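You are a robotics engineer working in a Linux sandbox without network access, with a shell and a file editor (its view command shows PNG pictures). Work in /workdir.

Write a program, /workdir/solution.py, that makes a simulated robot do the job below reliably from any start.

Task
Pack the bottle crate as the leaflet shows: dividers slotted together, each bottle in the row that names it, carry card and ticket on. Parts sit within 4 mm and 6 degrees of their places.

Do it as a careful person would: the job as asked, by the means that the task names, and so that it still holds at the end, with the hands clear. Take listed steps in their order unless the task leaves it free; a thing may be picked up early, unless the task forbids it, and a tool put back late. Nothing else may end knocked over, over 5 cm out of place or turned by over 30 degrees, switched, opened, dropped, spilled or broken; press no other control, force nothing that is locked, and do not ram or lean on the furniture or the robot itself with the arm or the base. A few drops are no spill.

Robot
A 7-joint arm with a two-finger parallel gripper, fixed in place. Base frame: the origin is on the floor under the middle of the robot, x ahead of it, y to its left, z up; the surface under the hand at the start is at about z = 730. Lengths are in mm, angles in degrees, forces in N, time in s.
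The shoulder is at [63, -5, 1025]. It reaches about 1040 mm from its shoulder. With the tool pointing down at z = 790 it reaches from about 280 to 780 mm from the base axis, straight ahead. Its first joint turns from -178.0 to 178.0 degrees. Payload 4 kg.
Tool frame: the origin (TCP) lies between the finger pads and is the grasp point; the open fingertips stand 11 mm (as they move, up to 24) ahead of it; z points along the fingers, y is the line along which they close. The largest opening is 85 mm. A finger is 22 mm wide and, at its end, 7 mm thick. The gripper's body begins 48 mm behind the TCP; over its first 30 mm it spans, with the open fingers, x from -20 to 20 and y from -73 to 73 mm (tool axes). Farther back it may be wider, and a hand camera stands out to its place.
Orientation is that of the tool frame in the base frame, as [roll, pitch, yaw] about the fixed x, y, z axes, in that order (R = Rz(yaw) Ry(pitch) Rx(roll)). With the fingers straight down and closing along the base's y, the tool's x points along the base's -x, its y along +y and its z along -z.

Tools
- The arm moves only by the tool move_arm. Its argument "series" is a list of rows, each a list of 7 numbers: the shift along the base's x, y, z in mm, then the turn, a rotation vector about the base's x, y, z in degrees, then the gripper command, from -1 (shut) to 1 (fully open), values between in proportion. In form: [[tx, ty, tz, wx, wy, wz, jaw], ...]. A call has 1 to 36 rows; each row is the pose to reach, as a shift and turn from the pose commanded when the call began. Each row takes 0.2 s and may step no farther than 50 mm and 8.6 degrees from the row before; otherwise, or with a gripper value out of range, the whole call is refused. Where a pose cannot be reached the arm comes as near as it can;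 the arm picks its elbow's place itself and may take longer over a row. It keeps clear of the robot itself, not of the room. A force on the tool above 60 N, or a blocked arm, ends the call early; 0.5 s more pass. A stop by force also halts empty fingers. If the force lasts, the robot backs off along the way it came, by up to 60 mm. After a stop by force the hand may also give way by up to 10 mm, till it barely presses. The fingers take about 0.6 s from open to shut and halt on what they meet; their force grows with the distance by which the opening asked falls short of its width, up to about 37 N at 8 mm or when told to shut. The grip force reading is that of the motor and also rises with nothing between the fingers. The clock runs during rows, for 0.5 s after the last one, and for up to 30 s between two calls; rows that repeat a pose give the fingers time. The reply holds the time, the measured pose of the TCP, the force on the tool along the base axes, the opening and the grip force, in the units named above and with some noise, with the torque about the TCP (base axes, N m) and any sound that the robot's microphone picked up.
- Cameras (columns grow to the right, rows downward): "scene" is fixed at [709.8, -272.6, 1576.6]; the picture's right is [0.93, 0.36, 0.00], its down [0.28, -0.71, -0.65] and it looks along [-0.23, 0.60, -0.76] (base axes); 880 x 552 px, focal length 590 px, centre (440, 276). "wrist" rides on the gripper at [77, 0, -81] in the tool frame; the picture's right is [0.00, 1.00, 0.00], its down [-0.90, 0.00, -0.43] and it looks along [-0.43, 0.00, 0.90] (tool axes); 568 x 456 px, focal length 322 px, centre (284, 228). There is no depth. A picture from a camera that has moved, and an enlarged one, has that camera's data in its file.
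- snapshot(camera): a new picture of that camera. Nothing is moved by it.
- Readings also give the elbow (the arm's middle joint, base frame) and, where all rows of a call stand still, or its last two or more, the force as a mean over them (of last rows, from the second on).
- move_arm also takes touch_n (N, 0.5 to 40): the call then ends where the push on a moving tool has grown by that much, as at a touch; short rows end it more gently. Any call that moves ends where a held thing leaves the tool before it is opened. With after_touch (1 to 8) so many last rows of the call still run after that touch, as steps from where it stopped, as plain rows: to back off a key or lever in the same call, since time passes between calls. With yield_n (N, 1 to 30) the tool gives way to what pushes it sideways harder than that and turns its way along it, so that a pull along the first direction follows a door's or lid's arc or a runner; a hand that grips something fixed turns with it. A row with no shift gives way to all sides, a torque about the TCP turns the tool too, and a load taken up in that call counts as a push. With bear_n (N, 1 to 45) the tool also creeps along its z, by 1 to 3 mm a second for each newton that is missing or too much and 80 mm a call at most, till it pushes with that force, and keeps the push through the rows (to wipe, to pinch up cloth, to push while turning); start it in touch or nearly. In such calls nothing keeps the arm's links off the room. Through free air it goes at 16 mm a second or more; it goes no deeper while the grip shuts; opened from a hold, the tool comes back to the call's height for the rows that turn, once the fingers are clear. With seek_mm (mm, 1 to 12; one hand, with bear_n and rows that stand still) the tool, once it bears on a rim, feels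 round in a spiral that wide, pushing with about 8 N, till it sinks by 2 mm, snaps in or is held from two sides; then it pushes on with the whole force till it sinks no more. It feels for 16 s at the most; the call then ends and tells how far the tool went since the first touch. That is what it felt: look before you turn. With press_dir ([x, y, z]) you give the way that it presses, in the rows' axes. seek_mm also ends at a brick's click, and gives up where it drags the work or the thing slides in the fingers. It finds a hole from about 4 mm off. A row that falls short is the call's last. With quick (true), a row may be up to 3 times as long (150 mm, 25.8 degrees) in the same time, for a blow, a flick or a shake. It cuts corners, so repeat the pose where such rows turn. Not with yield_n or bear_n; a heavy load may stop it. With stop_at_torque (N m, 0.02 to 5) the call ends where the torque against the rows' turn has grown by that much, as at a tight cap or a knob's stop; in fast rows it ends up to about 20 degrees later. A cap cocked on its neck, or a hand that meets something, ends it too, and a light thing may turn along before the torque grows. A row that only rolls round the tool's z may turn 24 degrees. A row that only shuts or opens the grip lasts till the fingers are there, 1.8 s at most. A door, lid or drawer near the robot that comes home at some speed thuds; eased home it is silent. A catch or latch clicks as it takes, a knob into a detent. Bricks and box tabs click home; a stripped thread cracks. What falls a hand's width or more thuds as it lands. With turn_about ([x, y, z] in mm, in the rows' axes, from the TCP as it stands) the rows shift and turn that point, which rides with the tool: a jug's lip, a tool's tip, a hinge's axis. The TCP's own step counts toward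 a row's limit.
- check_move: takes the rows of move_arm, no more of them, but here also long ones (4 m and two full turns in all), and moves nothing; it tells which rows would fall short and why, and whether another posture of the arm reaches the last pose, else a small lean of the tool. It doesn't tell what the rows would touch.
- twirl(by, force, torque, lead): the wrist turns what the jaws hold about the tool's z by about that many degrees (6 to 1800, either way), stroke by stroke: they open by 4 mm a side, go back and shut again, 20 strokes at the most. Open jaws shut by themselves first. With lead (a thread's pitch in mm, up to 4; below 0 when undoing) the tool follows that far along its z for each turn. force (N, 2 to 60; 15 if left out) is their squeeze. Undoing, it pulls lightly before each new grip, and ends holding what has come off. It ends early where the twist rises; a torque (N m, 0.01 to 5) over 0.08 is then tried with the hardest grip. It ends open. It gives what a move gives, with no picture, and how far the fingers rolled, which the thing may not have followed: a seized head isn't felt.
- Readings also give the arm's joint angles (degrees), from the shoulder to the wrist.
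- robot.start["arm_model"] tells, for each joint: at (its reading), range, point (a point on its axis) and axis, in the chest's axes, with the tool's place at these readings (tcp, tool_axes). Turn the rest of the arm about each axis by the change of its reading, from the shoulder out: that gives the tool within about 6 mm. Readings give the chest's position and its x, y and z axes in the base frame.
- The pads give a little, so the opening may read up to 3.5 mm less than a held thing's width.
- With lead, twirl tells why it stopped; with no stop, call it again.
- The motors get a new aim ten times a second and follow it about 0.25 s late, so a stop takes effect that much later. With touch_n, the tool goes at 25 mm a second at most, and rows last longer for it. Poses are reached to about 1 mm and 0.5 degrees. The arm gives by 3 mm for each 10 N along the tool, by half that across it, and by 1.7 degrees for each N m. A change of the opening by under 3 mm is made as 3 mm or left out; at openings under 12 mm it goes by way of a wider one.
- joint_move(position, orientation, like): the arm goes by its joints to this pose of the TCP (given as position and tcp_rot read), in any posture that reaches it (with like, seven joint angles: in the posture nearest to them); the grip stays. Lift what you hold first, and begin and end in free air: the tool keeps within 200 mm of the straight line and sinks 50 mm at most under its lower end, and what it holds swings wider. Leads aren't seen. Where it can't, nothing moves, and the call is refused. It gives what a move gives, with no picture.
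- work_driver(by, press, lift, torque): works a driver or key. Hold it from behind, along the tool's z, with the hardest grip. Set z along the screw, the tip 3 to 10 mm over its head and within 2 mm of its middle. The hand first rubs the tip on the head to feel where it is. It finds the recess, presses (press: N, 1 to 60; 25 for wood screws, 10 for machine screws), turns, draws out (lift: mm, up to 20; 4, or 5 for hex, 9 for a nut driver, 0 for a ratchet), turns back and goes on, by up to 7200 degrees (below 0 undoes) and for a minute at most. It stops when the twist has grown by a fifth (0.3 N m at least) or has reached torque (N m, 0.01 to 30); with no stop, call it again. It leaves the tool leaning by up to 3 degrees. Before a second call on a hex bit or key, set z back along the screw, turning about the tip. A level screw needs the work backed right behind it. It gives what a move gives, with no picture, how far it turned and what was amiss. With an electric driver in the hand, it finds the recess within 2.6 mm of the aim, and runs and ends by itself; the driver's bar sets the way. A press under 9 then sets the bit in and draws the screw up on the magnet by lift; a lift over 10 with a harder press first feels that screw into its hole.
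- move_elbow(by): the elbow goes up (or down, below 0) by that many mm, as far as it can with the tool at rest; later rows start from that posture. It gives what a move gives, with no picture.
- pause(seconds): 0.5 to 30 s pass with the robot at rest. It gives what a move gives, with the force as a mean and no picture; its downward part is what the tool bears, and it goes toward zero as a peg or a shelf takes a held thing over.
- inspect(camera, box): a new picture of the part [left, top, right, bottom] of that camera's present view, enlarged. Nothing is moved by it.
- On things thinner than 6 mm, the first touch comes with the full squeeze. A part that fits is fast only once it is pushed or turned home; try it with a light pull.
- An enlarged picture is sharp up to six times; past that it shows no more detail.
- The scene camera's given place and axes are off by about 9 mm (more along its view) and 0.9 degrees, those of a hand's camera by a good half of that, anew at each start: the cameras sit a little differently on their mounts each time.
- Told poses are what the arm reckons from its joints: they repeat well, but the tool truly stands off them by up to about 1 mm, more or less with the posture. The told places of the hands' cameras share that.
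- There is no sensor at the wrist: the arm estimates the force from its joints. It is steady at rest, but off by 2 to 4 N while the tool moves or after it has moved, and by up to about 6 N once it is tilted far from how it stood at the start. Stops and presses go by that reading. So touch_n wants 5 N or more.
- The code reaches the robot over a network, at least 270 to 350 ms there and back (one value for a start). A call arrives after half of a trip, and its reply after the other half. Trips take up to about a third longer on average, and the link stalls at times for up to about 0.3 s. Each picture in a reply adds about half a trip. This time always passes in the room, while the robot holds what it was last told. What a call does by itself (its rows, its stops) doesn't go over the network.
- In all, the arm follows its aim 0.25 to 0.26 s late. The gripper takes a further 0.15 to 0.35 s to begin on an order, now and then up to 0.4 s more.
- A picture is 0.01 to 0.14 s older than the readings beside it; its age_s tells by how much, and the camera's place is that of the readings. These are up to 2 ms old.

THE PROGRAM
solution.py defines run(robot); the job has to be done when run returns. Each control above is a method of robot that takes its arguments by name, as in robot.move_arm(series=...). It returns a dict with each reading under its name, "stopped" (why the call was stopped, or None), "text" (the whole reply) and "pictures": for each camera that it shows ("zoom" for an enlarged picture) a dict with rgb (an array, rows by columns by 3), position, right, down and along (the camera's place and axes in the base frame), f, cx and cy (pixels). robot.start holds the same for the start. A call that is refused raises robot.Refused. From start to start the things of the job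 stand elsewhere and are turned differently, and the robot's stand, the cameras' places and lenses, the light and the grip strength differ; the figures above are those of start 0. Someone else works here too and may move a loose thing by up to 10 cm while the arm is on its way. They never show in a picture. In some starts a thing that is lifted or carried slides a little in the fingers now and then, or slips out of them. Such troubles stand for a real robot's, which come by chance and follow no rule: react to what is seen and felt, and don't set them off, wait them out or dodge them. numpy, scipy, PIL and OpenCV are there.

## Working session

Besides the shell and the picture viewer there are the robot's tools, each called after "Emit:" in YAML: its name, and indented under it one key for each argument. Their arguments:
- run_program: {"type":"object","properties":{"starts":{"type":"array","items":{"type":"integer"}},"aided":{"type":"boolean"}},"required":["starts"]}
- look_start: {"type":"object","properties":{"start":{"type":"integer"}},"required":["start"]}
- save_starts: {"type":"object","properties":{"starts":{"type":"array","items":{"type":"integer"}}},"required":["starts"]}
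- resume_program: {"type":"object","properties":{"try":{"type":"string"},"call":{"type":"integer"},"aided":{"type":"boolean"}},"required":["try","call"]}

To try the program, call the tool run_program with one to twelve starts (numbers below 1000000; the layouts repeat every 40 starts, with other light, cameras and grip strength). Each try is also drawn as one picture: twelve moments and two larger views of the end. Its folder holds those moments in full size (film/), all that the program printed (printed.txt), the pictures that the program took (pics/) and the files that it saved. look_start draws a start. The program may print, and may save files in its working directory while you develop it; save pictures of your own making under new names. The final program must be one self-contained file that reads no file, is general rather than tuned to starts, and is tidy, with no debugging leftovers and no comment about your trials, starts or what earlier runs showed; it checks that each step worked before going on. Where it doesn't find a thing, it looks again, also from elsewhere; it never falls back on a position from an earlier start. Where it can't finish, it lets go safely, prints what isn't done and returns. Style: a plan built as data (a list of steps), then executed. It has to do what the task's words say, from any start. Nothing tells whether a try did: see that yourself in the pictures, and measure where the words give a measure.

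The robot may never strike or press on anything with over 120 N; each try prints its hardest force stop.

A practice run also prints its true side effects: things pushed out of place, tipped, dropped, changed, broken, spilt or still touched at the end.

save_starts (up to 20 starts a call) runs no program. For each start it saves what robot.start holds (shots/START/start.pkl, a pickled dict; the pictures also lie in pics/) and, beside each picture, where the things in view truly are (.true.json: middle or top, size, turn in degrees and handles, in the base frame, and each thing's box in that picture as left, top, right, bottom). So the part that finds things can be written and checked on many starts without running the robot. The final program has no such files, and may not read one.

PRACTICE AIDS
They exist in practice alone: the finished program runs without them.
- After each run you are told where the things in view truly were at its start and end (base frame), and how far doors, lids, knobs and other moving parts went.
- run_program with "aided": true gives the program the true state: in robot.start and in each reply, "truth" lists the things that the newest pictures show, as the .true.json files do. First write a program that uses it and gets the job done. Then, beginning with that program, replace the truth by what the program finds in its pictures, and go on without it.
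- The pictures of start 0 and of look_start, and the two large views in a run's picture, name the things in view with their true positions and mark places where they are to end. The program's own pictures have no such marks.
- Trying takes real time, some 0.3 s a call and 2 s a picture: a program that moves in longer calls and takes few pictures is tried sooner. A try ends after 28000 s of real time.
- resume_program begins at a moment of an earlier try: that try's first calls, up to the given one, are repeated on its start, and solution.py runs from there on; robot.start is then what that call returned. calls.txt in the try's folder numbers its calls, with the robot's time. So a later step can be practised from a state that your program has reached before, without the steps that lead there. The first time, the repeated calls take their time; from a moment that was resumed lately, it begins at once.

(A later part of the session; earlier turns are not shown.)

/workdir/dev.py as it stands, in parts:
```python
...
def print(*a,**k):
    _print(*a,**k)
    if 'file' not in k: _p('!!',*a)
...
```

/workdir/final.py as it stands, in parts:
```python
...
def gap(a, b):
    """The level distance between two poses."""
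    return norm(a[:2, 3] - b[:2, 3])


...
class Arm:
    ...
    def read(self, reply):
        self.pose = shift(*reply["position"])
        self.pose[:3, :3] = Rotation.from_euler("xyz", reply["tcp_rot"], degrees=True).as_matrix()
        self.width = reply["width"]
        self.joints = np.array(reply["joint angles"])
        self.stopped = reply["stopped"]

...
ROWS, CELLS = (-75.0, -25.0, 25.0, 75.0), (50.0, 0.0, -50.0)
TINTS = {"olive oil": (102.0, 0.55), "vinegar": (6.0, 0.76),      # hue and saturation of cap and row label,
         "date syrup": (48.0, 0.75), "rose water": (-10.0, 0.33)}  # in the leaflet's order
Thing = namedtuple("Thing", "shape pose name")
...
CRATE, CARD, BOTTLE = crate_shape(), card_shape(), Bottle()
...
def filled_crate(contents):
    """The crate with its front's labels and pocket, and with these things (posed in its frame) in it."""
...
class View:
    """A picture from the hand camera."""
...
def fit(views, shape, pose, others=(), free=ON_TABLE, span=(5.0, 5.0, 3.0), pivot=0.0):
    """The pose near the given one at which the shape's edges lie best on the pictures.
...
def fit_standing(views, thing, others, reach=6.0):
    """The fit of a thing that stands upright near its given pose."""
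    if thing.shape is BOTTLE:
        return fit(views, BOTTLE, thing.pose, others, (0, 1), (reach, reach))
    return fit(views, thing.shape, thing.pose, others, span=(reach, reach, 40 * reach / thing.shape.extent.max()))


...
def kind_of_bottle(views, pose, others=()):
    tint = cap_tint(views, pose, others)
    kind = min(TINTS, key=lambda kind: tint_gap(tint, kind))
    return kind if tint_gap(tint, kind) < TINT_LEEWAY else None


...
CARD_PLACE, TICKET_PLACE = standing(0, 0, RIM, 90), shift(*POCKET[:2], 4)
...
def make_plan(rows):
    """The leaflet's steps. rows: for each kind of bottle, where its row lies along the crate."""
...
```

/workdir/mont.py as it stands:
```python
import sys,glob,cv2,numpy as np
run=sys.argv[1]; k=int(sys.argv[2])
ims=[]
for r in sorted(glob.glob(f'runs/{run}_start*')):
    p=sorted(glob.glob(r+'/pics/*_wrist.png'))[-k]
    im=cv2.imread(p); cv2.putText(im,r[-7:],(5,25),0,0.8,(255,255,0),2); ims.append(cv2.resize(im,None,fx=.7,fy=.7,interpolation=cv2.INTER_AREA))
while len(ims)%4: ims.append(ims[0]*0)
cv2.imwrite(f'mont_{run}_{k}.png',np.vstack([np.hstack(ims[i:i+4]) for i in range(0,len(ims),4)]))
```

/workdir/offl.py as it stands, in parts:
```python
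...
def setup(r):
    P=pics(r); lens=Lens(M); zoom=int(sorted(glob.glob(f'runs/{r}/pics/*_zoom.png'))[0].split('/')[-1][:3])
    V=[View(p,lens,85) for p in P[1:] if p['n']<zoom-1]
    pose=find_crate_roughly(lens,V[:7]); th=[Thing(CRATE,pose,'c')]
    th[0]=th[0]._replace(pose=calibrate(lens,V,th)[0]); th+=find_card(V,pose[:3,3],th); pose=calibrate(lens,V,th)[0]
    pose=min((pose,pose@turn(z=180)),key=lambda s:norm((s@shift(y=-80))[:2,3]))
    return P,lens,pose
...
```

Emit:
run_program:
  starts: [7001,7005,7008,7012,7016,7019,7023,7027,7030,7033,7035,7038]

```text
start 7001: the program ran to its end; ended at 812 s after 368 calls; force stops 0; side effects: none; picture: runs/058_start7001/film.png
truly, at the start (base frame, mm): bottle crate middle [248.0, 454.0, 780.0], turned -45.0 degrees; short divider middle [-93.0, 571.0, 767.0], turned -45.0 degrees; short divider middle [-69.0, 595.0, 767.0], turned -45.0 degrees; short divider middle [-45.0, 619.0, 767.0], turned -45.0 degrees; long divider middle [11.0, 612.0, 767.0], turned -45.0 degrees; long divider middle [35.0, 636.0, 767.0], turned -45.0 degrees; carry card middle [110.0, 711.0, 765.0], turned -45.0 degrees; round ticket middle [30.0, 497.0, 756.0], turned -45.0 degrees; small olive oil bottle middle [495.0, 262.0, 792.0], turned -146.0 degrees; small olive oil bottle middle [442.0, 88.0, 792.0], turned 29.0 degrees; small olive oil bottle middle [491.0, 378.0, 792.0], turned -72.0 degrees; small vinegar bottle middle [438.0, 205.0, 792.0], turned 103.0 degrees; small vinegar bottle middle [322.0, 209.0, 792.0], turned -45.0 degrees; small vinegar bottle middle [612.0, 258.0, 792.0], turned 2.0 degrees; small date syrup bottle middle [499.0, 145.0, 792.0], turned 140.0 degrees; small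 date syrup bottle middle [555.0, 202.0, 792.0], turned -109.0 degrees
truly, at the end (base frame, mm): bottle crate middle [249.0, 454.0, 780.0], turned -45.0 degrees; short divider middle [252.0, 458.0, 769.0], turned -136.0 degrees; short divider middle [217.0, 493.0, 769.0], turned -135.0 degrees; short divider middle [287.0, 423.0, 769.0], turned -135.0 degrees; long divider middle [269.0, 476.0, 769.0], turned -45.0 degrees; long divider middle [234.0, 441.0, 769.0], turned -45.0 degrees; carry card middle [252.0, 459.0, 861.0], turned -45.0 degrees; round ticket middle [191.0, 398.0, 756.0], turned -45.0 degrees; small olive oil bottle middle [200.0, 510.0, 794.0], turned -56.0 degrees; small olive oil bottle middle [236.0, 546.0, 794.0], turned 148.0 degrees; small olive oil bottle middle [163.0, 475.0, 794.0], turned 18.0 degrees; small vinegar bottle middle [235.0, 475.0, 794.0], turned -152.0 degrees; small vinegar bottle middle [270.0, 509.0, 794.0], turned 45.0 degrees; small vinegar bottle middle [198.0, 441.0, 794.0], turned -43.0 degrees; small date syrup bottle middle [306.0, 475.0, 794.0], turned -116.0 degrees; small date syrup bottle middle [270.0, 440.0, 794.0], turned -4.0 degrees
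The crate is packed.

start 7005: the program ran to its end; ended at 829 s after 364 calls; force stops 0; side effects: none; picture: runs/058_start7005/film.png
truly, at the start (base frame, mm): bottle crate middle [262.0, 433.0, 780.0], turned -50.0 degrees; short divider middle [-112.0, 571.0, 767.0], turned -43.0 degrees; short divider middle [-89.0, 596.0, 767.0], turned -43.0 degrees; short divider middle [-66.0, 621.0, 767.0], turned -43.0 degrees; long divider middle [-10.0, 615.0, 767.0], turned -43.0 degrees; long divider middle [13.0, 640.0, 767.0], turned -43.0 degrees; carry card middle [85.0, 717.0, 765.0], turned -43.0 degrees; round ticket middle [13.0, 500.0, 756.0], turned -43.0 degrees; small olive oil bottle middle [495.0, 262.0, 792.0], turned -146.0 degrees; small olive oil bottle middle [442.0, 89.0, 792.0], turned 29.0 degrees; small olive oil bottle middle [491.0, 378.0, 792.0], turned -72.0 degrees; small vinegar bottle middle [438.0, 205.0, 792.0], turned 103.0 degrees; small vinegar bottle middle [322.0, 209.0, 792.0], turned -45.0 degrees; small vinegar bottle middle [612.0, 258.0, 792.0], turned 2.0 degrees; small date syrup bottle middle [498.0, 145.0, 792.0], turned 140.0 degrees; small date syrup bottle middle [555.0, 202.0, 792.0], turned -109.0 degrees
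truly, at the end (base frame, mm): bottle crate middle [263.0, 433.0, 780.0], turned -50.0 degrees; short divider middle [267.0, 437.0, 769.0], turned -140.0 degrees; short divider middle [235.0, 475.0, 769.0], turned -141.0 degrees; short divider middle [298.0, 398.0, 769.0], turned -141.0 degrees; long divider middle [286.0, 453.0, 769.0], turned -50.0 degrees; long divider middle [247.0, 421.0, 769.0], turned -50.0 degrees; carry card middle [266.0, 437.0, 861.0], turned -50.0 degrees; round ticket middle [199.0, 381.0, 756.0], turned -50.0 degrees; small olive oil bottle middle [219.0, 492.0, 794.0], turned -62.0 degrees; small olive oil bottle middle [257.0, 525.0, 794.0], turned 143.0 degrees; small olive oil bottle middle [180.0, 461.0, 794.0], turned 13.0 degrees; small vinegar bottle middle [250.0, 454.0, 794.0], turned -157.0 degrees; small vinegar bottle middle [289.0, 486.0, 794.0], turned 40.0 degrees; small vinegar bottle middle [211.0, 422.0, 794.0], turned 101.0 degrees; small date syrup bottle middle [283.0, 417.0, 794.0], turned -10.0 degrees; small date syrup bottle middle [244.0, 385.0, 794.0], turned 50.0 degrees
The crate is packed.

start 7008: the program ran to its end; ended at 885 s after 396 calls; force stops 0; side effects: none; picture: runs/058_start7008/film.png
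truly, at the start (base frame, mm): bottle crate middle [319.0, 431.0, 780.0], turned -67.0 degrees; short divider middle [-33.0, 567.0, 767.0], turned -45.0 degrees; short divider middle [-9.0, 591.0, 767.0], turned -45.0 degrees; short divider middle [14.0, 615.0, 767.0], turned -45.0 degrees; long divider middle [70.0, 608.0, 767.0], turned -45.0 degrees; long divider middle [94.0, 632.0, 767.0], turned -45.0 degrees; carry card middle [168.0, 708.0, 765.0], turned -45.0 degrees; round ticket middle [90.0, 493.0, 756.0], turned -45.0 degrees; small olive oil bottle middle [566.0, 262.0, 792.0], turned -146.0 degrees; small olive oil bottle middle [513.0, 89.0, 792.0], turned 29.0 degrees; small olive oil bottle middle [562.0, 379.0, 792.0], turned -72.0 degrees; small vinegar bottle middle [509.0, 205.0, 792.0], turned 103.0 degrees; small vinegar bottle middle [392.0, 209.0, 792.0], turned -45.0 degrees; small vinegar bottle middle [682.0, 258.0, 792.0], turned 2.0 degrees; small date syrup bottle middle [569.0, 145.0, 792.0], turned 140.0 degrees; small date syrup bottle middle [626.0, 202.0, 792.0], turned -109.0 degrees
truly, at the end (base frame, mm): bottle crate middle [317.0, 429.0, 780.0], turned -67.0 degrees; short divider middle [320.0, 431.0, 769.0], turned -157.0 degrees; short divider middle [301.0, 477.0, 769.0], turned -157.0 degrees; short divider middle [340.0, 385.0, 769.0], turned -157.0 degrees; long divider middle [344.0, 441.0, 769.0], turned -67.0 degrees; long divider middle [298.0, 421.0, 769.0], turned -67.0 degrees; carry card middle [320.0, 431.0, 861.0], turned -67.0 degrees; round ticket middle [242.0, 398.0, 756.0], turned -67.0 degrees; small olive oil bottle middle [291.0, 501.0, 794.0], turned -63.0 degrees; small olive oil bottle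 middle [337.0, 519.0, 794.0], turned -41.0 degrees; small olive oil bottle middle [245.0, 480.0, 794.0], turned -9.0 degrees; small vinegar bottle middle [310.0, 454.0, 794.0], turned -174.0 degrees; small vinegar bottle middle [357.0, 473.0, 794.0], turned 23.0 degrees; small vinegar bottle middle [265.0, 435.0, 794.0], turned 85.0 degrees; small date syrup bottle middle [375.0, 427.0, 794.0], turned -137.0 degrees; small date syrup bottle middle [330.0, 409.0, 794.0], turned -26.0 degrees
olive oil: stopped in row 4: the held thing left the tool; the commanded pose is now the measured one
The crate is packed.

start 7012: the program ran to its end; ended at 815 s after 365 calls; force stops 0; side effects: none; picture: runs/058_start7012/film.png
truly, at the start (base frame, mm): bottle crate middle [409.0, 385.0, 780.0], turned -45.0 degrees; short divider middle [42.0, 489.0, 767.0], turned -43.0 degrees; short divider middle [65.0, 514.0, 767.0], turned -43.0 degrees; short divider middle [89.0, 539.0, 767.0], turned -43.0 degrees; long divider middle [145.0, 532.0, 767.0], turned -43.0 degrees; long divider middle [168.0, 557.0, 767.0], turned -43.0 degrees; carry card middle [241.0, 634.0, 765.0], turned -43.0 degrees; round ticket middle [167.0, 418.0, 756.0], turned -43.0 degrees; small olive oil bottle middle [636.0, 191.0, 792.0], turned -146.0 degrees; small olive oil bottle middle [583.0, 18.0, 792.0], turned 29.0 degrees; small olive oil bottle middle [633.0, 308.0, 792.0], turned -72.0 degrees; small vinegar bottle middle [580.0, 135.0, 792.0], turned 103.0 degrees; small vinegar bottle middle [463.0, 138.0, 792.0], turned -45.0 degrees; small vinegar bottle middle [753.0, 188.0, 792.0], turned 2.0 degrees; small date syrup bottle middle [640.0,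 75.0, 792.0], turned 140.0 degrees; small date syrup bottle middle [696.0, 131.0, 792.0], turned -109.0 degrees
truly, at the end (base frame, mm): bottle crate middle [409.0, 385.0, 780.0], turned -45.0 degrees; short divider middle [412.0, 389.0, 769.0], turned -135.0 degrees; short divider middle [377.0, 424.0, 769.0], turned -135.0 degrees; short divider middle [448.0, 354.0, 769.0], turned -135.0 degrees; long divider middle [430.0, 407.0, 769.0], turned -45.0 degrees; long divider middle [395.0, 371.0, 769.0], turned -45.0 degrees; carry card middle [413.0, 389.0, 861.0], turned -45.0 degrees; round ticket middle [353.0, 327.0, 756.0], turned -45.0 degrees; small olive oil bottle middle [360.0, 442.0, 794.0], turned -41.0 degrees; small olive oil bottle middle [395.0, 477.0, 794.0], turned 149.0 degrees; small olive oil bottle middle [324.0, 406.0, 794.0], turned 34.0 degrees; small vinegar bottle middle [394.0, 405.0, 794.0], turned -137.0 degrees; small vinegar bottle middle [431.0, 441.0, 794.0], turned 60.0 degrees; small vinegar bottle middle [360.0, 370.0, 794.0], turned 107.0 degrees; small date syrup bottle middle [465.0, 407.0, 794.0], turned 96.0 degrees; small date syrup bottle middle [430.0, 372.0, 794.0], turned -154.0 degrees
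The crate is packed.

start 7016: the program ran to its end; ended at 891 s after 394 calls; force stops 0; side effects: none; picture: runs/058_start7016/film.png
truly, at the start (base frame, mm): bottle crate middle [346.0, 383.0, 780.0], turned -41.0 degrees; short divider middle [-65.0, 525.0, 767.0], turned -46.0 degrees; short divider middle [-40.0, 548.0, 767.0], turned -46.0 degrees; short divider middle [-16.0, 572.0, 767.0], turned -46.0 degrees; long divider middle [40.0, 563.0, 767.0], turned -46.0 degrees; long divider middle [64.0, 587.0, 767.0], turned -46.0 degrees; carry card middle [141.0, 660.0, 765.0], turned -46.0 degrees; round ticket middle [57.0, 448.0, 756.0], turned -46.0 degrees; small olive oil bottle middle [566.0, 191.0, 792.0], turned -146.0 degrees; small olive oil bottle middle [513.0, 18.0, 792.0], turned 29.0 degrees; small olive oil bottle middle [562.0, 308.0, 792.0], turned -72.0 degrees; small vinegar bottle middle [509.0, 134.0, 792.0], turned 103.0 degrees; small vinegar bottle middle [392.0, 138.0, 792.0], turned -45.0 degrees; small vinegar bottle middle [682.0, 187.0, 792.0], turned 2.0 degrees; small date syrup bottle middle [569.0, 74.0, 792.0], turned 140.0 degrees; small date syrup bottle middle [626.0, 131.0, 792.0], turned -109.0 degrees
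truly, at the end (base frame, mm): bottle crate middle [345.0, 383.0, 780.0], turned -40.0 degrees; short divider middle [347.0, 386.0, 769.0], turned -131.0 degrees; short divider middle [309.0, 418.0, 769.0], turned -131.0 degrees; short divider middle [386.0, 353.0, 769.0], turned -131.0 degrees; long divider middle [365.0, 405.0, 769.0], turned -40.0 degrees; long divider middle [332.0, 367.0, 769.0], turned -40.0 degrees; carry card middle [348.0, 386.0, 861.0], turned -40.0 degrees; round ticket middle [293.0, 321.0, 756.0], turned -40.0 degrees; small olive oil bottle middle [290.0, 435.0, 794.0], turned -36.0 degrees; small olive oil bottle middle [323.0, 472.0, 794.0], turned 154.0 degrees; small olive oil bottle middle [258.0, 396.0, 794.0], turned 23.0 degrees; small vinegar bottle middle [328.0, 403.0, 794.0], turned -148.0 degrees; small vinegar bottle middle [362.0, 440.0, 794.0], turned 64.0 degrees; small vinegar bottle middle [295.0, 365.0, 794.0], turned 111.0 degrees; small date syrup bottle middle [401.0, 406.0, 794.0], turned -97.0 degrees; small date syrup bottle middle [367.0, 370.0, 794.0], turned 15.0 degrees
rose water: stopped in row 5: the held thing left the tool; the commanded pose is now the measured one
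The crate is packed.

start 7019: the program ran to its end; ended at 834 s after 361 calls; force stops 0; side effects: none; picture: runs/058_start7019/film.png
truly, at the start (base frame, mm): bottle crate middle [354.0, 436.0, 780.0], turned -41.0 degrees; short divider middle [-37.0, 574.0, 767.0], turned -41.0 degrees; short divider middle [-15.0, 600.0, 767.0], turned -41.0 degrees; short divider middle [8.0, 625.0, 767.0], turned -41.0 degrees; long divider middle [64.0, 622.0, 767.0], turned -41.0 degrees; long divider middle [86.0, 647.0, 767.0], turned -41.0 degrees; carry card middle [156.0, 727.0, 765.0], turned -41.0 degrees; round ticket middle [91.0, 508.0, 756.0], turned -41.0 degrees; small olive oil bottle middle [566.0, 262.0, 792.0], turned -146.0 degrees; small olive oil bottle middle [513.0, 89.0, 792.0], turned 29.0 degrees; small olive oil bottle middle [562.0, 379.0, 792.0], turned -72.0 degrees; small vinegar bottle middle [509.0, 205.0, 792.0], turned 103.0 degrees; small vinegar bottle middle [392.0, 209.0, 792.0], turned -45.0 degrees; small vinegar bottle middle [682.0, 258.0, 792.0], turned 2.0 degrees; small date syrup bottle middle [569.0, 145.0, 792.0], turned 140.0 degrees; small date syrup bottle middle [626.0, 202.0, 792.0], turned -109.0 degrees
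truly, at the end (base frame, mm): bottle crate middle [355.0, 437.0, 780.0], turned -41.0 degrees; short divider middle [358.0, 441.0, 769.0], turned -131.0 degrees; short divider middle [320.0, 474.0, 769.0], turned -131.0 degrees; short divider middle [396.0, 408.0, 769.0], turned -131.0 degrees; long divider middle [374.0, 460.0, 769.0], turned -41.0 degrees; long divider middle [342.0, 422.0, 769.0], turned -41.0 degrees; carry card middle [359.0, 440.0, 861.0], turned -41.0 degrees; round ticket middle [302.0, 376.0, 756.0], turned -41.0 degrees; small olive oil bottle middle [301.0, 488.0, 794.0], turned -37.0 degrees; small olive oil bottle middle [333.0, 526.0, 794.0], turned 153.0 degrees; small olive oil bottle middle [268.0, 451.0, 794.0], turned 22.0 degrees; small vinegar bottle middle [339.0, 456.0, 794.0], turned -148.0 degrees; small vinegar bottle middle [372.0, 493.0, 794.0], turned 49.0 degrees; small vinegar bottle middle [306.0, 418.0, 794.0], turned 112.0 degrees; small date syrup bottle middle [410.0, 461.0, 794.0], turned -111.0 degrees; small date syrup bottle middle [377.0, 424.0, 794.0], turned 0.0 degrees
The crate is packed.

start 7023: the program ran to its end; ended at 934 s after 421 calls; force stops 0; side effects: none; picture: runs/058_start7023/film.png
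truly, at the start (base frame, mm): bottle crate middle [389.0, 324.0, 780.0], turned -41.0 degrees; short divider middle [41.0, 425.0, 767.0], turned -42.0 degrees; short divider middle [64.0, 451.0, 767.0], turned -42.0 degrees; short divider middle [86.0, 476.0, 767.0], turned -42.0 degrees; long divider middle [143.0, 472.0, 767.0], turned -42.0 degrees; long divider middle [165.0, 497.0, 767.0], turned -42.0 degrees; carry card middle [236.0, 576.0, 765.0], turned -42.0 degrees; round ticket middle [168.0, 358.0, 756.0], turned -42.0 degrees; small olive oil bottle middle [636.0, 120.0, 792.0], turned -146.0 degrees; small olive oil bottle middle [583.0, -53.0, 792.0], turned 29.0 degrees; small olive oil bottle middle [633.0, 237.0, 792.0], turned -72.0 degrees; small vinegar bottle middle [580.0, 64.0, 792.0], turned 103.0 degrees; small vinegar bottle middle [463.0, 67.0, 792.0], turned -45.0 degrees; small vinegar bottle middle [753.0, 117.0, 792.0], turned 2.0 degrees; small date syrup bottle middle [640.0, 4.0, 792.0], turned 140.0 degrees; small date syrup bottle middle [696.0, 60.0, 792.0], turned -109.0 degrees
truly, at the end (base frame, mm): bottle crate middle [388.0, 324.0, 780.0], turned -41.0 degrees; short divider middle [390.0, 327.0, 769.0], turned -132.0 degrees; short divider middle [352.0, 360.0, 769.0], turned -131.0 degrees; short divider middle [428.0, 295.0, 769.0], turned -131.0 degrees; long divider middle [407.0, 346.0, 769.0], turned -41.0 degrees; long divider middle [374.0, 308.0, 769.0], turned -41.0 degrees; carry card middle [389.0, 328.0, 861.0], turned -41.0 degrees; round ticket middle [335.0, 263.0, 756.0], turned -41.0 degrees; small olive oil bottle middle [333.0, 377.0, 794.0], turned -22.0 degrees; small olive oil bottle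 middle [366.0, 415.0, 794.0], turned 168.0 degrees; small olive oil bottle middle [301.0, 338.0, 794.0], turned -112.0 degrees; small vinegar bottle middle [371.0, 344.0, 794.0], turned 62.0 degrees; small vinegar bottle middle [404.0, 382.0, 794.0], turned -83.0 degrees; small vinegar bottle middle [338.0, 306.0, 794.0], turned -39.0 degrees; small date syrup bottle middle [441.0, 348.0, 794.0], turned 99.0 degrees; small date syrup bottle middle [408.0, 311.0, 794.0], turned -150.0 degrees
olive oil: stopped in row 3: the held thing left the tool; the commanded pose is now the measured one
The crate is packed.

start 7027: the program ran to its end; ended at 821 s after 362 calls; force stops 0; side effects: none; picture: runs/058_start7027/film.png
truly, at the start (base frame, mm): bottle crate middle [425.0, 421.0, 780.0], turned -42.0 degrees; short divider middle [68.0, 550.0, 767.0], turned -48.0 degrees; short divider middle [94.0, 573.0, 767.0], turned -48.0 degrees; short divider middle [119.0, 596.0, 767.0], turned -48.0 degrees; long divider middle [174.0, 585.0, 767.0], turned -48.0 degrees; long divider middle [199.0, 608.0, 767.0], turned -48.0 degrees; carry card middle [278.0, 679.0, 765.0], turned -48.0 degrees; round ticket middle [187.0, 469.0, 756.0], turned -48.0 degrees; small olive oil bottle middle [672.0, 227.0, 792.0], turned -146.0 degrees; small olive oil bottle middle [619.0, 53.0, 792.0], turned 29.0 degrees; small olive oil bottle middle [668.0, 343.0, 792.0], turned -72.0 degrees; small vinegar bottle middle [615.0, 170.0, 792.0], turned 103.0 degrees; small vinegar bottle middle [498.0, 173.0, 792.0], turned -45.0 degrees; small vinegar bottle middle [788.0, 223.0, 792.0], turned 2.0 degrees; small date syrup bottle middle [675.0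, 110.0, 792.0], turned 140.0 degrees; small date syrup bottle middle [732.0, 166.0, 792.0], turned -109.0 degrees
truly, at the end (base frame, mm): bottle crate middle [425.0, 422.0, 780.0], turned -42.0 degrees; short divider middle [429.0, 425.0, 769.0], turned -132.0 degrees; short divider middle [392.0, 459.0, 769.0], turned -132.0 degrees; short divider middle [466.0, 392.0, 769.0], turned -132.0 degrees; long divider middle [445.0, 444.0, 769.0], turned -42.0 degrees; long divider middle [412.0, 407.0, 769.0], turned -42.0 degrees; carry card middle [428.0, 424.0, 861.0], turned -42.0 degrees; round ticket middle [371.0, 361.0, 756.0], turned -42.0 degrees; small olive oil bottle middle [373.0, 475.0, 794.0], turned -38.0 degrees; small olive oil bottle middle [407.0, 513.0, 794.0], turned 152.0 degrees; small olive oil bottle middle [339.0, 437.0, 794.0], turned 36.0 degrees; small vinegar bottle middle [410.0, 442.0, 794.0], turned -148.0 degrees; small vinegar bottle middle [444.0, 479.0, 794.0], turned 63.0 degrees; small vinegar bottle middle [378.0, 405.0, 794.0], turned 110.0 degrees; small date syrup bottle middle [480.0, 446.0, 794.0], turned 99.0 degrees; small date syrup bottle middle [447.0, 410.0, 794.0], turned -151.0 degrees
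The crate is packed.

start 7030: the program ran to its end; ended at 964 s after 422 calls; force stops 0; side effects: none; picture: runs/058_start7030/film.png
truly, at the start (base frame, mm): bottle crate middle [338.0, 442.0, 780.0], turned -35.0 degrees; short divider middle [-45.0, 592.0, 767.0], turned -48.0 degrees; short divider middle [-20.0, 614.0, 767.0], turned -48.0 degrees; short divider middle [5.0, 637.0, 767.0], turned -48.0 degrees; long divider middle [61.0, 626.0, 767.0], turned -48.0 degrees; long divider middle [86.0, 649.0, 767.0], turned -48.0 degrees; carry card middle [165.0, 720.0, 765.0], turned -48.0 degrees; round ticket middle [74.0, 510.0, 756.0], turned -48.0 degrees; small olive oil bottle middle [566.0, 262.0, 792.0], turned -146.0 degrees; small olive oil bottle middle [513.0, 89.0, 792.0], turned 29.0 degrees; small olive oil bottle middle [562.0, 379.0, 792.0], turned -72.0 degrees; small vinegar bottle middle [509.0, 205.0, 792.0], turned 103.0 degrees; small vinegar bottle middle [392.0, 209.0, 792.0], turned -45.0 degrees; small vinegar bottle middle [682.0, 258.0, 792.0], turned 2.0 degrees; small date syrup bottle middle [569.0, 145.0, 792.0], turned 140.0 degrees; small date syrup bottle middle [626.0, 202.0, 792.0], turned -109.0 degrees
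truly, at the end (base frame, mm): bottle crate middle [338.0, 442.0, 780.0], turned -35.0 degrees; short divider middle [340.0, 445.0, 769.0], turned -125.0 degrees; short divider middle [299.0, 474.0, 769.0], turned -125.0 degrees; short divider middle [381.0, 417.0, 769.0], turned -124.0 degrees; long divider middle [354.0, 466.0, 769.0], turned -35.0 degrees; long divider middle [326.0, 425.0, 769.0], turned -35.0 degrees; carry card middle [340.0, 446.0, 861.0], turned -35.0 degrees; round ticket middle [291.0, 376.0, 756.0], turned -35.0 degrees; small olive oil bottle middle [278.0, 488.0, 794.0], turned -179.0 degrees; small olive oil bottle middle [307.0, 529.0, 794.0], turned 158.0 degrees; small olive oil bottle middle [250.0, 449.0, 794.0], turned 28.0 degrees; small vinegar bottle middle [319.0, 461.0, 794.0], turned -141.0 degrees; small vinegar bottle middle [348.0, 501.0, 794.0], turned 55.0 degrees; small vinegar bottle middle [292.0, 419.0, 794.0], turned 117.0 degrees; small date syrup bottle middle [361.0, 432.0, 794.0], turned -144.0 degrees; small date syrup bottle middle [335.0, 390.0, 794.0], turned 80.0 degrees
olive oil: stopped in row 4: the held thing left the tool; the commanded pose is now the measured one
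The crate is packed.

start 7033: the program ran to its end; ended at 840 s after 370 calls; force stops 0; side effects: none; picture: runs/058_start7033/film.png
truly, at the start (base frame, mm): bottle crate middle [466.0, 18.0, 780.0], turned -91.0 degrees; short divider middle [275.0, 348.0, 767.0], turned -87.0 degrees; short divider middle [309.0, 349.0, 767.0], turned -87.0 degrees; short divider middle [343.0, 351.0, 767.0], turned -87.0 degrees; long divider middle [379.0, 308.0, 767.0], turned -87.0 degrees; long divider middle [413.0, 310.0, 767.0], turned -87.0 degrees; carry card middle [519.0, 315.0, 765.0], turned -87.0 degrees; round ticket middle [316.0, 210.0, 756.0], turned -87.0 degrees; small olive oil bottle middle [485.0, -315.0, 792.0], turned 169.0 degrees; small olive oil bottle middle [325.0, -400.0, 792.0], turned -16.0 degrees; small olive oil bottle middle [565.0, -230.0, 792.0], turned -117.0 degrees; small vinegar bottle middle [405.0, -315.0, 792.0], turned 58.0 degrees; small vinegar bottle middle [325.0, -230.0, 792.0], turned -90.0 degrees; small vinegar bottle middle [565.0, -400.0, 792.0], turned -43.0 degrees; small date syrup bottle middle [405.0, -400.0, 792.0], turned 95.0 degrees; small date syrup bottle middle [485.0, -400.0, 792.0], turned -154.0 degrees
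truly, at the end (base frame, mm): bottle crate middle [466.0, 17.0, 780.0], turned -91.0 degrees; short divider middle [471.0, 18.0, 769.0], turned 179.0 degrees; short divider middle [472.0, 68.0, 769.0], turned 179.0 degrees; short divider middle [470.0, -32.0, 769.0], turned 179.0 degrees; long divider middle [496.0, 18.0, 769.0], turned -91.0 degrees; long divider middle [446.0, 18.0, 769.0], turned -91.0 degrees; carry card middle [471.0, 18.0, 861.0], turned -91.0 degrees; round ticket middle [385.0, 18.0, 756.0], turned -91.0 degrees; small olive oil bottle middle [473.0, 92.0, 794.0], turned -103.0 degrees; small olive oil bottle middle [523.0, 91.0, 794.0], turned 73.0 degrees; small olive oil bottle middle [423.0, 93.0, 794.0], turned -29.0 degrees; small vinegar bottle middle [472.0, 43.0, 794.0], turned 146.0 degrees; small vinegar bottle middle [523.0, 41.0, 794.0], turned -1.0 degrees; small vinegar bottle middle [423.0, 44.0, 794.0], turned 49.0 degrees; small date syrup bottle middle [521.0, -9.0, 794.0], turned -176.0 degrees; small date syrup bottle middle [471.0, -8.0, 794.0], turned -65.0 degrees
The crate is packed.

start 7035: the program ran to its end; ended at 833 s after 364 calls; force stops 0; side effects: none; picture: runs/058_start7035/film.png
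truly, at the start (base frame, mm): bottle crate middle [255.0, 451.0, 780.0], turned -35.0 degrees; short divider middle [-116.0, 592.0, 767.0], turned -43.0 degrees; short divider middle [-93.0, 616.0, 767.0], turned -43.0 degrees; short divider middle [-70.0, 641.0, 767.0], turned -43.0 degrees; long divider middle [-13.0, 635.0, 767.0], turned -43.0 degrees; long divider middle [10.0, 660.0, 767.0], turned -43.0 degrees; carry card middle [82.0, 738.0, 765.0], turned -43.0 degrees; round ticket middle [10.0, 521.0, 756.0], turned -43.0 degrees; small olive oil bottle middle [495.0, 262.0, 792.0], turned -146.0 degrees; small olive oil bottle middle [442.0, 89.0, 792.0], turned 29.0 degrees; small olive oil bottle middle [491.0, 378.0, 792.0], turned -72.0 degrees; small vinegar bottle middle [438.0, 205.0, 792.0], turned 103.0 degrees; small vinegar bottle middle [322.0, 209.0, 792.0], turned -45.0 degrees; small vinegar bottle middle [612.0, 258.0, 792.0], turned 2.0 degrees; small date syrup bottle middle [498.0, 145.0, 792.0], turned 140.0 degrees; small date syrup bottle middle [555.0, 202.0, 792.0], turned -109.0 degrees
truly, at the end (base frame, mm): bottle crate middle [255.0, 451.0, 780.0], turned -35.0 degrees; short divider middle [258.0, 455.0, 769.0], turned -124.0 degrees; short divider middle [217.0, 484.0, 769.0], turned -124.0 degrees; short divider middle [299.0, 427.0, 769.0], turned -124.0 degrees; long divider middle [244.0, 435.0, 769.0], turned -35.0 degrees; carry card middle [257.0, 455.0, 861.0], turned -35.0 degrees; round ticket middle [209.0, 385.0, 756.0], turned -35.0 degrees; small olive oil bottle middle [198.0, 498.0, 794.0], turned -46.0 degrees; small olive oil bottle middle [226.0, 539.0, 794.0], turned 159.0 degrees; small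 olive oil bottle middle [168.0, 456.0, 794.0], turned 28.0 degrees; small vinegar bottle middle [238.0, 468.0, 794.0], turned -141.0 degrees; small vinegar bottle middle [208.0, 428.0, 794.0], turned 117.0 degrees; small date syrup bottle middle [307.0, 483.0, 794.0], turned -105.0 degrees; small date syrup bottle middle [280.0, 441.0, 794.0], turned 7.0 degrees; small date syrup bottle middle [252.0, 399.0, 794.0], turned 65.0 degrees; small rose water bottle middle [321.0, 413.0, 794.0], turned 167.0 degrees
The crate is packed.

start 7038: the program ran to its end; ended at 824 s after 367 calls; force stops 0; side effects: none; picture: runs/058_start7038/film.png
truly, at the start (base frame, mm): bottle crate middle [384.0, 392.0, 780.0], turned -42.0 degrees; short divider middle [9.0, 530.0, 767.0], turned -47.0 degrees; short divider middle [34.0, 553.0, 767.0], turned -47.0 degrees; short divider middle [59.0, 577.0, 767.0], turned -47.0 degrees; long divider middle [114.0, 567.0, 767.0], turned -47.0 degrees; long divider middle [139.0, 590.0, 767.0], turned -47.0 degrees; carry card middle [217.0, 662.0, 765.0], turned -47.0 degrees; round ticket middle [129.0, 451.0, 756.0], turned -47.0 degrees; small olive oil bottle middle [601.0, 227.0, 792.0], turned -146.0 degrees; small olive oil bottle middle [548.0, 53.0, 792.0], turned 29.0 degrees; small olive oil bottle middle [597.0, 343.0, 792.0], turned -72.0 degrees; small vinegar bottle middle [544.0, 170.0, 792.0], turned 103.0 degrees; small vinegar bottle middle [428.0, 173.0, 792.0], turned -45.0 degrees; small vinegar bottle middle [718.0, 223.0, 792.0], turned 2.0 degrees; small date syrup bottle middle [605.0, 110.0, 792.0], turned 140.0 degrees; small date syrup bottle middle [661.0, 166.0,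 792.0], turned -109.0 degrees
truly, at the end (base frame, mm): bottle crate middle [384.0, 392.0, 780.0], turned -42.0 degrees; short divider middle [387.0, 396.0, 769.0], turned -132.0 degrees; short divider middle [350.0, 429.0, 769.0], turned -132.0 degrees; short divider middle [424.0, 362.0, 769.0], turned -132.0 degrees; long divider middle [404.0, 414.0, 769.0], turned -42.0 degrees; long divider middle [371.0, 377.0, 769.0], turned -42.0 degrees; carry card middle [387.0, 396.0, 861.0], turned -42.0 degrees; round ticket middle [330.0, 331.0, 756.0], turned -42.0 degrees; small olive oil bottle middle [331.0, 446.0, 794.0], turned -37.0 degrees; small olive oil bottle middle [366.0, 482.0, 794.0], turned 152.0 degrees; small olive oil bottle middle [299.0, 410.0, 794.0], turned 21.0 degrees; small vinegar bottle middle [369.0, 413.0, 794.0], turned -149.0 degrees; small vinegar bottle middle [403.0, 449.0, 794.0], turned 60.0 degrees; small vinegar bottle middle [336.0, 375.0, 794.0], turned 110.0 degrees; small date syrup bottle middle [406.0, 380.0, 794.0], turned -151.0 degrees; small date syrup bottle middle [372.0, 343.0, 794.0], turned -76.0 degrees
The crate is packed.
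```

```bash
cd /workdir; python - <<'E'
s=open('chk056.py').read()
i=s.index('D={'); j=s.index('P=dict')
D='''D={
7001:((249,454,-45),dict(S=[(252,458,769,-136),(217,493,769,-135),(287,423,769,-135)],L=[(269,476,769,-45),(234,441,769,-45)],C=[(252,459,861,-45)],T=[(191,398,756,-45)],o=[(200,510),(236,546),(163,475)],v=[(235,475),(270,509),(198,441)],d=[(306,475),(270,440)])),
7005:((263,433,-50),dict(S=[(267,437,769,-140),(235,475,769,-141),(298,398,769,-141)],L=[(286,453,769,-50),(247,421,769,-50)],C=[(266,437,861,-50)],T=[(199,381,756,-50)],o=[(219,492),(257,525),(180,461)],v=[(250,454),(289,486),(211,422)],d=[(283,417),(244,385)])),
7008:((317,429,-67),dict(S=[(320,431,769,-157),(301,477,769,-157),(340,385,769,-157)],L=[(344,441,769,-67),(298,421,769,-67)],C=[(320,431,861,-67)],T=[(242,398,756,-67)],o=[(291,501),(337,519),(245,480)],v=[(310,454),(357,473),(265,435)],d=[(375,427),(330,409)])),
7012:((409,385,-45),dict(S=[(412,389,769,-135),(377,424,769,-135),(448,354,769,-135)],L=[(430,407,769,-45),(395,371,769,-45)],C=[(413,389,861,-45)],T=[(353,327,756,-45)],o=[(360,442),(395,477),(324,406)],v=[(394,405),(431,441),(360,370)],d=[(465,407),(430,372)])),
7016:((345,383,-40),dict(S=[(347,386,769,-131),(309,418,769,-131),(386,353,769,-131)],L=[(365,405,769,-40),(332,367,769,-40)],C=[(348,386,861,-40)],T=[(293,321,756,-40)],o=[(290,435),(323,472),(258,396)],v=[(328,403),(362,440),(295,365)],d=[(401,406),(367,370)])),
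7019:((355,437,-41),dict(S=[(358,441,769,-131),(320,474,769,-131),(396,408,769,-131)],L=[(374,460,769,-41),(342,422,769,-41)],C=[(359,440,861,-41)],T=[(302,376,756,-41)],o=[(301,488),(333,526),(268,451)],v=[(339,456),(372,493),(306,418)],d=[(410,461),(377,424)])),
7023:((388,324,-41),dict(S=[(390,327,769,-132),(352,360,769,-131),(428,295,769,-131)],L=[(407,346,769,-41),(374,308,769,-41)],C=[(389,328,861,-41)],T=[(335,263,756,-41)],o=[(333,377),(366,415),(301,338)],v=[(371,344),(404,382),(338,306)],d=[(441,348),(408,311)])),
7027:((425,422,-42),dict(S=[(429,425,769,-132),(392,459,769,-132),(466,392,769,-132)],L=[(445,444,769,-42),(412,407,769,-42)],C=[(428,424,861,-42)],T=[(371,361,756,-42)],o=[(373,475),(407,513),(339,437)],v=[(410,442),(444,479),(378,405)],d=[(480,446),(447,410)])),
7030:((338,442,-35),dict(S=[(340,445,769,-125),(299,474,769,-125),(381,417,769,-124)],L=[(354,466,769,-35),(326,425,769,-35)],C=[(340,446,861,-35)],T=[(291,376,756,-35)],o=[(278,488),(307,529),(250,449)],v=[(319,461),(348,501),(292,419)],d=[(361,432),(335,390)])),
7033:((466,17,-91),dict(S=[(471,18,769,179),(472,68,769,179),(470,-32,769,179)],L=[(496,18,769,-91),(446,18,769,-91)],C=[(471,18,861,-91)],T=[(385,18,756,-91)],o=[(473,92),(523,91),(423,93)],v=[(472,43),(523,41),(423,44)],d=[(521,-9),(471,-8)])),
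7035:((255,451,-35),dict(S=[(258,455,769,-124),(217,484,769,-124),(299,427,769,-124)],L=[(244,435,769,-35)],C=[(257,455,861,-35)],T=[(209,385,756,-35)],o=[(198,498),(226,539),(168,456)],v=[(238,468),(208,428)],d=[(307,483),(280,441),(252,399)],r=[(321,413)])),
7038:((384,392,-42),dict(S=[(387,396,769,-132),(350,429,769,-132),(424,362,769,-132)],L=[(404,414,769,-42),(371,377,769,-42)],C=[(387,396,861,-42)],T=[(330,331,756,-42)],o=[(331,446),(366,482),(299,410)],v=[(369,413),(403,449),(336,375)],d=[(406,380),(372,343)])),
}
'''
open('chk058.py','w').write(s[:i]+D+s[j:])
E
python chk058.py; python mont.py 058 2
cat > offl5.py <<'E'
from offl import *
plan=make_plan(dict(zip(TINTS,ROWS)))
for r in sys.argv[1:]:
    P,lens,crate=setup(r); V=[View(p,lens,20) for p in P[-4:]]
    crate=fit(V[3:],filled_crate(plan[:-1]),crate,span=(5,5,2)).pose
    card=fit_standing(V[:3],Thing(CARD,crate@CARD_PLACE,''),[],5.)
    out=[]
    for st in plan[5:17]:
        f=fit_standing(V[:3],Thing(BOTTLE,crate@st.place,''),[Thing(CARD,card.pose,''),Thing(filled_crate(plan[:5]),crate,'')],5.)
        out.append((gap(f.pose,crate@st.place),f.support,kind_of_bottle(V[:3],f.pose)==st.name))
    o=np.array(out); print(r,'offsets',o[:,0].round(1),'min sup',o[:,1].min().round(2),'kinds ok',o[:,2].all(),flush=True)
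E
L=$(ls runs | grep ^058); (python offl5.py $(echo "$L" | head -6) > a.txt & python offl5.py $(echo "$L" | tail -6) > b.txt; wait); cat a.txt b.txt
for s in 7008 7016 7023 7030; do echo $s; ls runs/058_start$s/pics | grep png | sed 's/_wrist.png//' | tr '\n' ' '; echo; done
```

```text
7001 15 worst [(1.9, 'v'), (1.9, 'C'), (1.7, 'T')] turn 1
7005 15 worst [(1.6, 'T'), (1.5, 'o'), (1.3, 'v')] turn 1
7008 15 worst [(1.9, 'd'), (1.5, 'd'), (1.4, 'o')] turn 0
7012 15 worst [(1.7, 'T'), (1.6, 'd'), (1.4, 'S')] turn 0
7016 15 worst [(3.2, 'd'), (1.8, 'v'), (1.4, 'v')] turn 1
7019 15 worst [(1.7, 'o'), (1.6, 'o'), (1.5, 'v')] turn 0
7023 15 worst [(2.0, 'C'), (1.8, 'd'), (1.7, 'd')] turn 1
7027 15 worst [(2.1, 'v'), (1.5, 'd'), (1.4, 'o')] turn 0
7030 15 worst [(2.7, 'd'), (1.5, 'v'), (1.4, 'o')] turn 1
7033 15 worst [(2.5, 'v'), (2.2, 'v'), (1.6, 'v')] turn 0
7035 15 worst [(2.7, 'd'), (2.5, 'r'), (2.1, 'd')] turn 1
7038 15 worst [(2.1, 'o'), (1.6, 'd'), (1.5, 'o')] turn 0
058_start7001 offsets [0.9 1.3 0.8 1.3 0.7 1.  0.7 0.4 0.4 0.4 0.2 1. ] min sup 0.84 kinds ok True
058_start7005 offsets [2.1 3.3 1.6 1.4 2.1 1.9 1.7 0.6 0.8 1.5 0.7 1.3] min sup 0.79 kinds ok True
058_start7008 offsets [2.9 1.7 1.2 2.  1.8 0.7 3.  1.7 1.4 2.3 2.1 1.5] min sup 0.66 kinds ok True
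058_start7012 offsets [0.4 0.3 0.6 0.5 1.5 0.3 1.6 1.5 1.3 1.9 1.5 0.9] min sup 0.79 kinds ok True
058_start7016 offsets [2.2 1.6 1.2 1.5 1.7 1.3 2.4 1.4 2.5 2.  1.5 1.3] min sup 0.84 kinds ok True
058_start7019 offsets [1.2 0.8 0.7 1.5 0.9 0.4 1.1 0.3 0.8 1.3 0.3 0.5] min sup 0.87 kinds ok True
058_start7023 offsets [0.9 1.  0.6 1.1 1.  0.9 1.3 1.6 1.2 1.  0.7 1.1] min sup 0.86 kinds ok True
058_start7027 offsets [1.1 1.2 1.2 1.4 0.7 2.2 1.2 1.4 1.5 1.8 1.1 0.2] min sup 0.87 kinds ok True
058_start7030 offsets [1.1 1.1 0.7 1.3 1.2 0.4 0.8 0.5 2.1 0.8 0.6 0.6] min sup 0.9 kinds ok True
058_start7033 offsets [0.3 2.  2.1 1.1 0.6 2.6 0.8 0.9 0.8 0.8 0.4 3.6] min sup 0.75 kinds ok True
058_start7035 offsets [1.1 2.7 0.8 1.5 1.5 0.7 0.9 1.3 1.7 0.6 0.5 1. ] min sup 0.89 kinds ok True
058_start7038 offsets [2.5 0.5 0.9 0.7 0.4 1.3 1.3 0.7 1.5 0.6 0.7 0.9] min sup 0.88 kinds ok True
7008
000_scene.png 000 004 006 009 011 014 016 019 023 026 028 031 033 036 037_zoom.png 040 042 045 048 050 052 060 066 068 070 073 080 086 088 090 093 100 110 113 115 117 124 130 132 134 136 143 149 151 153 162 164 167 169 171 173 175 176 180 182 184 187 189 195 201 203 205 212 217 219 221 228 233 235 237 244 249 251 254 260 265 268 270 276 281 284 286 292 297 300 302 308 313 315 318 324 329 331 333 340 345 347 349 356 361 363 365 371 377 380 382 388 394 397 399 401 403 405 407 413 416 418 429 431 433 435 437 439 
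7016
000_scene.png 000 004 006 009 011 014 016 019 023 026 028 031 033 036 037_zoom.png 040 042 045 048 050 052 059 066 068 070 072 079 086 088 090 092 099 105 108 110 112 119 125 127 129 131 138 144 146 148 155 161 163 165 172 177 179 181 188 194 196 198 205 210 212 214 221 226 229 231 237 243 245 247 253 260 262 264 270 276 278 280 286 292 294 296 304 307 309 311 313 315 317 318 321 323 326 328 330 336 342 344 346 352 357 360 362 368 373 376 378 385 391 393 395 397 399 401 403 410 413 415 425 427 431 433 435 437 
7023
000_scene.png 000 004 006 009 011 014 016 019 023 025 028 031 033 037 038_zoom.png 041 043 046 049 051 053 060 067 069 071 073 081 087 089 091 093 100 106 108 110 112 119 125 128 130 132 139 149 151 153 160 166 168 170 177 182 184 186 195 197 200 202 204 206 208 209 212 215 217 219 221 228 233 236 238 244 250 252 254 260 266 268 270 276 282 284 286 292 298 300 302 308 314 316 318 324 330 333 335 337 339 341 347 353 355 357 363 368 371 373 379 384 386 388 395 400 403 405 411 418 420 422 425 427 429 431 437 440 443 453 455 457 459 461 464 
7030
000_scene.png 000 004 006 009 011 014 016 019 023 026 028 031 033 036 037_zoom.png 040 042 045 048 050 052 059 071 073 075 077 084 091 093 095 097 104 110 112 114 116 123 129 131 133 135 142 148 150 152 159 166 168 170 179 181 183 185 188 190 192 193 196 198 201 203 206 212 218 220 222 228 234 236 238 244 250 252 254 260 266 268 270 276 282 284 286 292 298 300 302 308 314 316 318 324 330 333 335 341 346 348 350 357 362 364 366 372 378 381 383 389 395 398 400 402 405 407 409 415 418 420 454 456 459 461 463 465 
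```

View /workdir/mont_058_2.png

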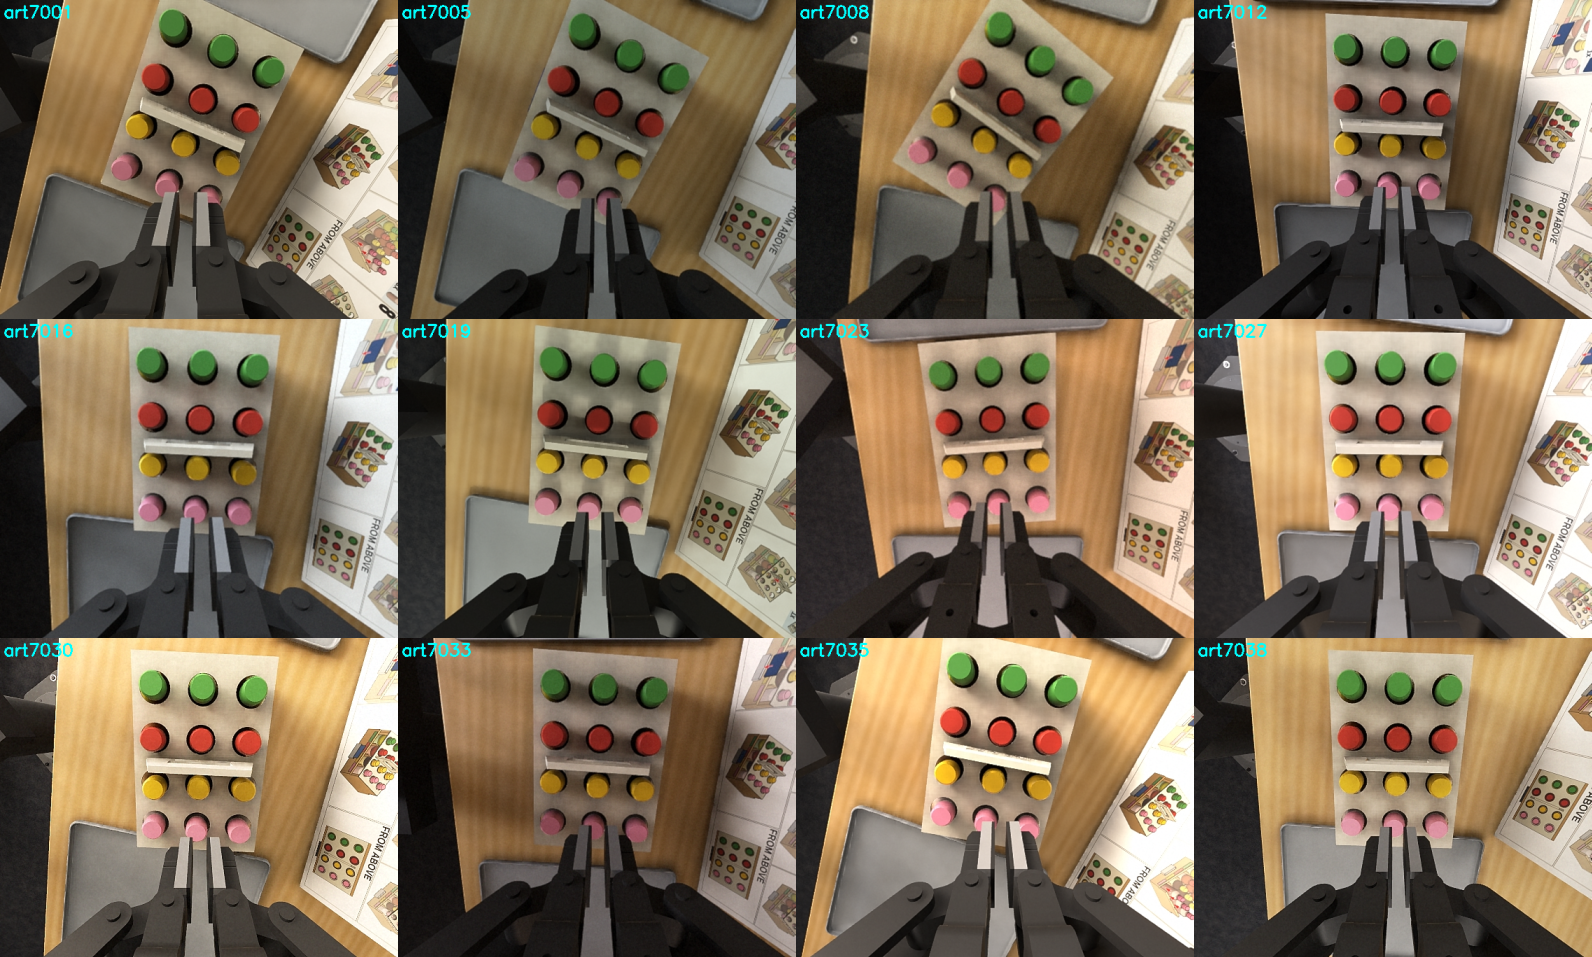

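```bash
cd /workdir; python - <<'E'
import cv2,numpy as np
S={7008:[153,171,173,187],7016:[296,304,315,328],7023:[186,204,206,219],7030:[170,188,190,203]}
rows=[]
def im(s,n):
    i=cv2.imread(f'runs/058_start{s}/pics/{n:03d}_wrist.png'); cv2.putText(i,f'{s}/{n}',(5,25),0,0.8,(255,255,0),2); return cv2.resize(i,None,fx=.7,fy=.7,interpolation=cv2.INTER_AREA)
for s,L in S.items(): rows.append(np.hstack([im(s,n) for n in L]))
rows.append(np.hstack([im(7023,n) for n in (395,405,411,420)]))
cv2.imwrite('slips.png',np.vstack(rows))
E
cmp solution.py runs/058_start7001/solution.py && echo same
```

```text
same
```

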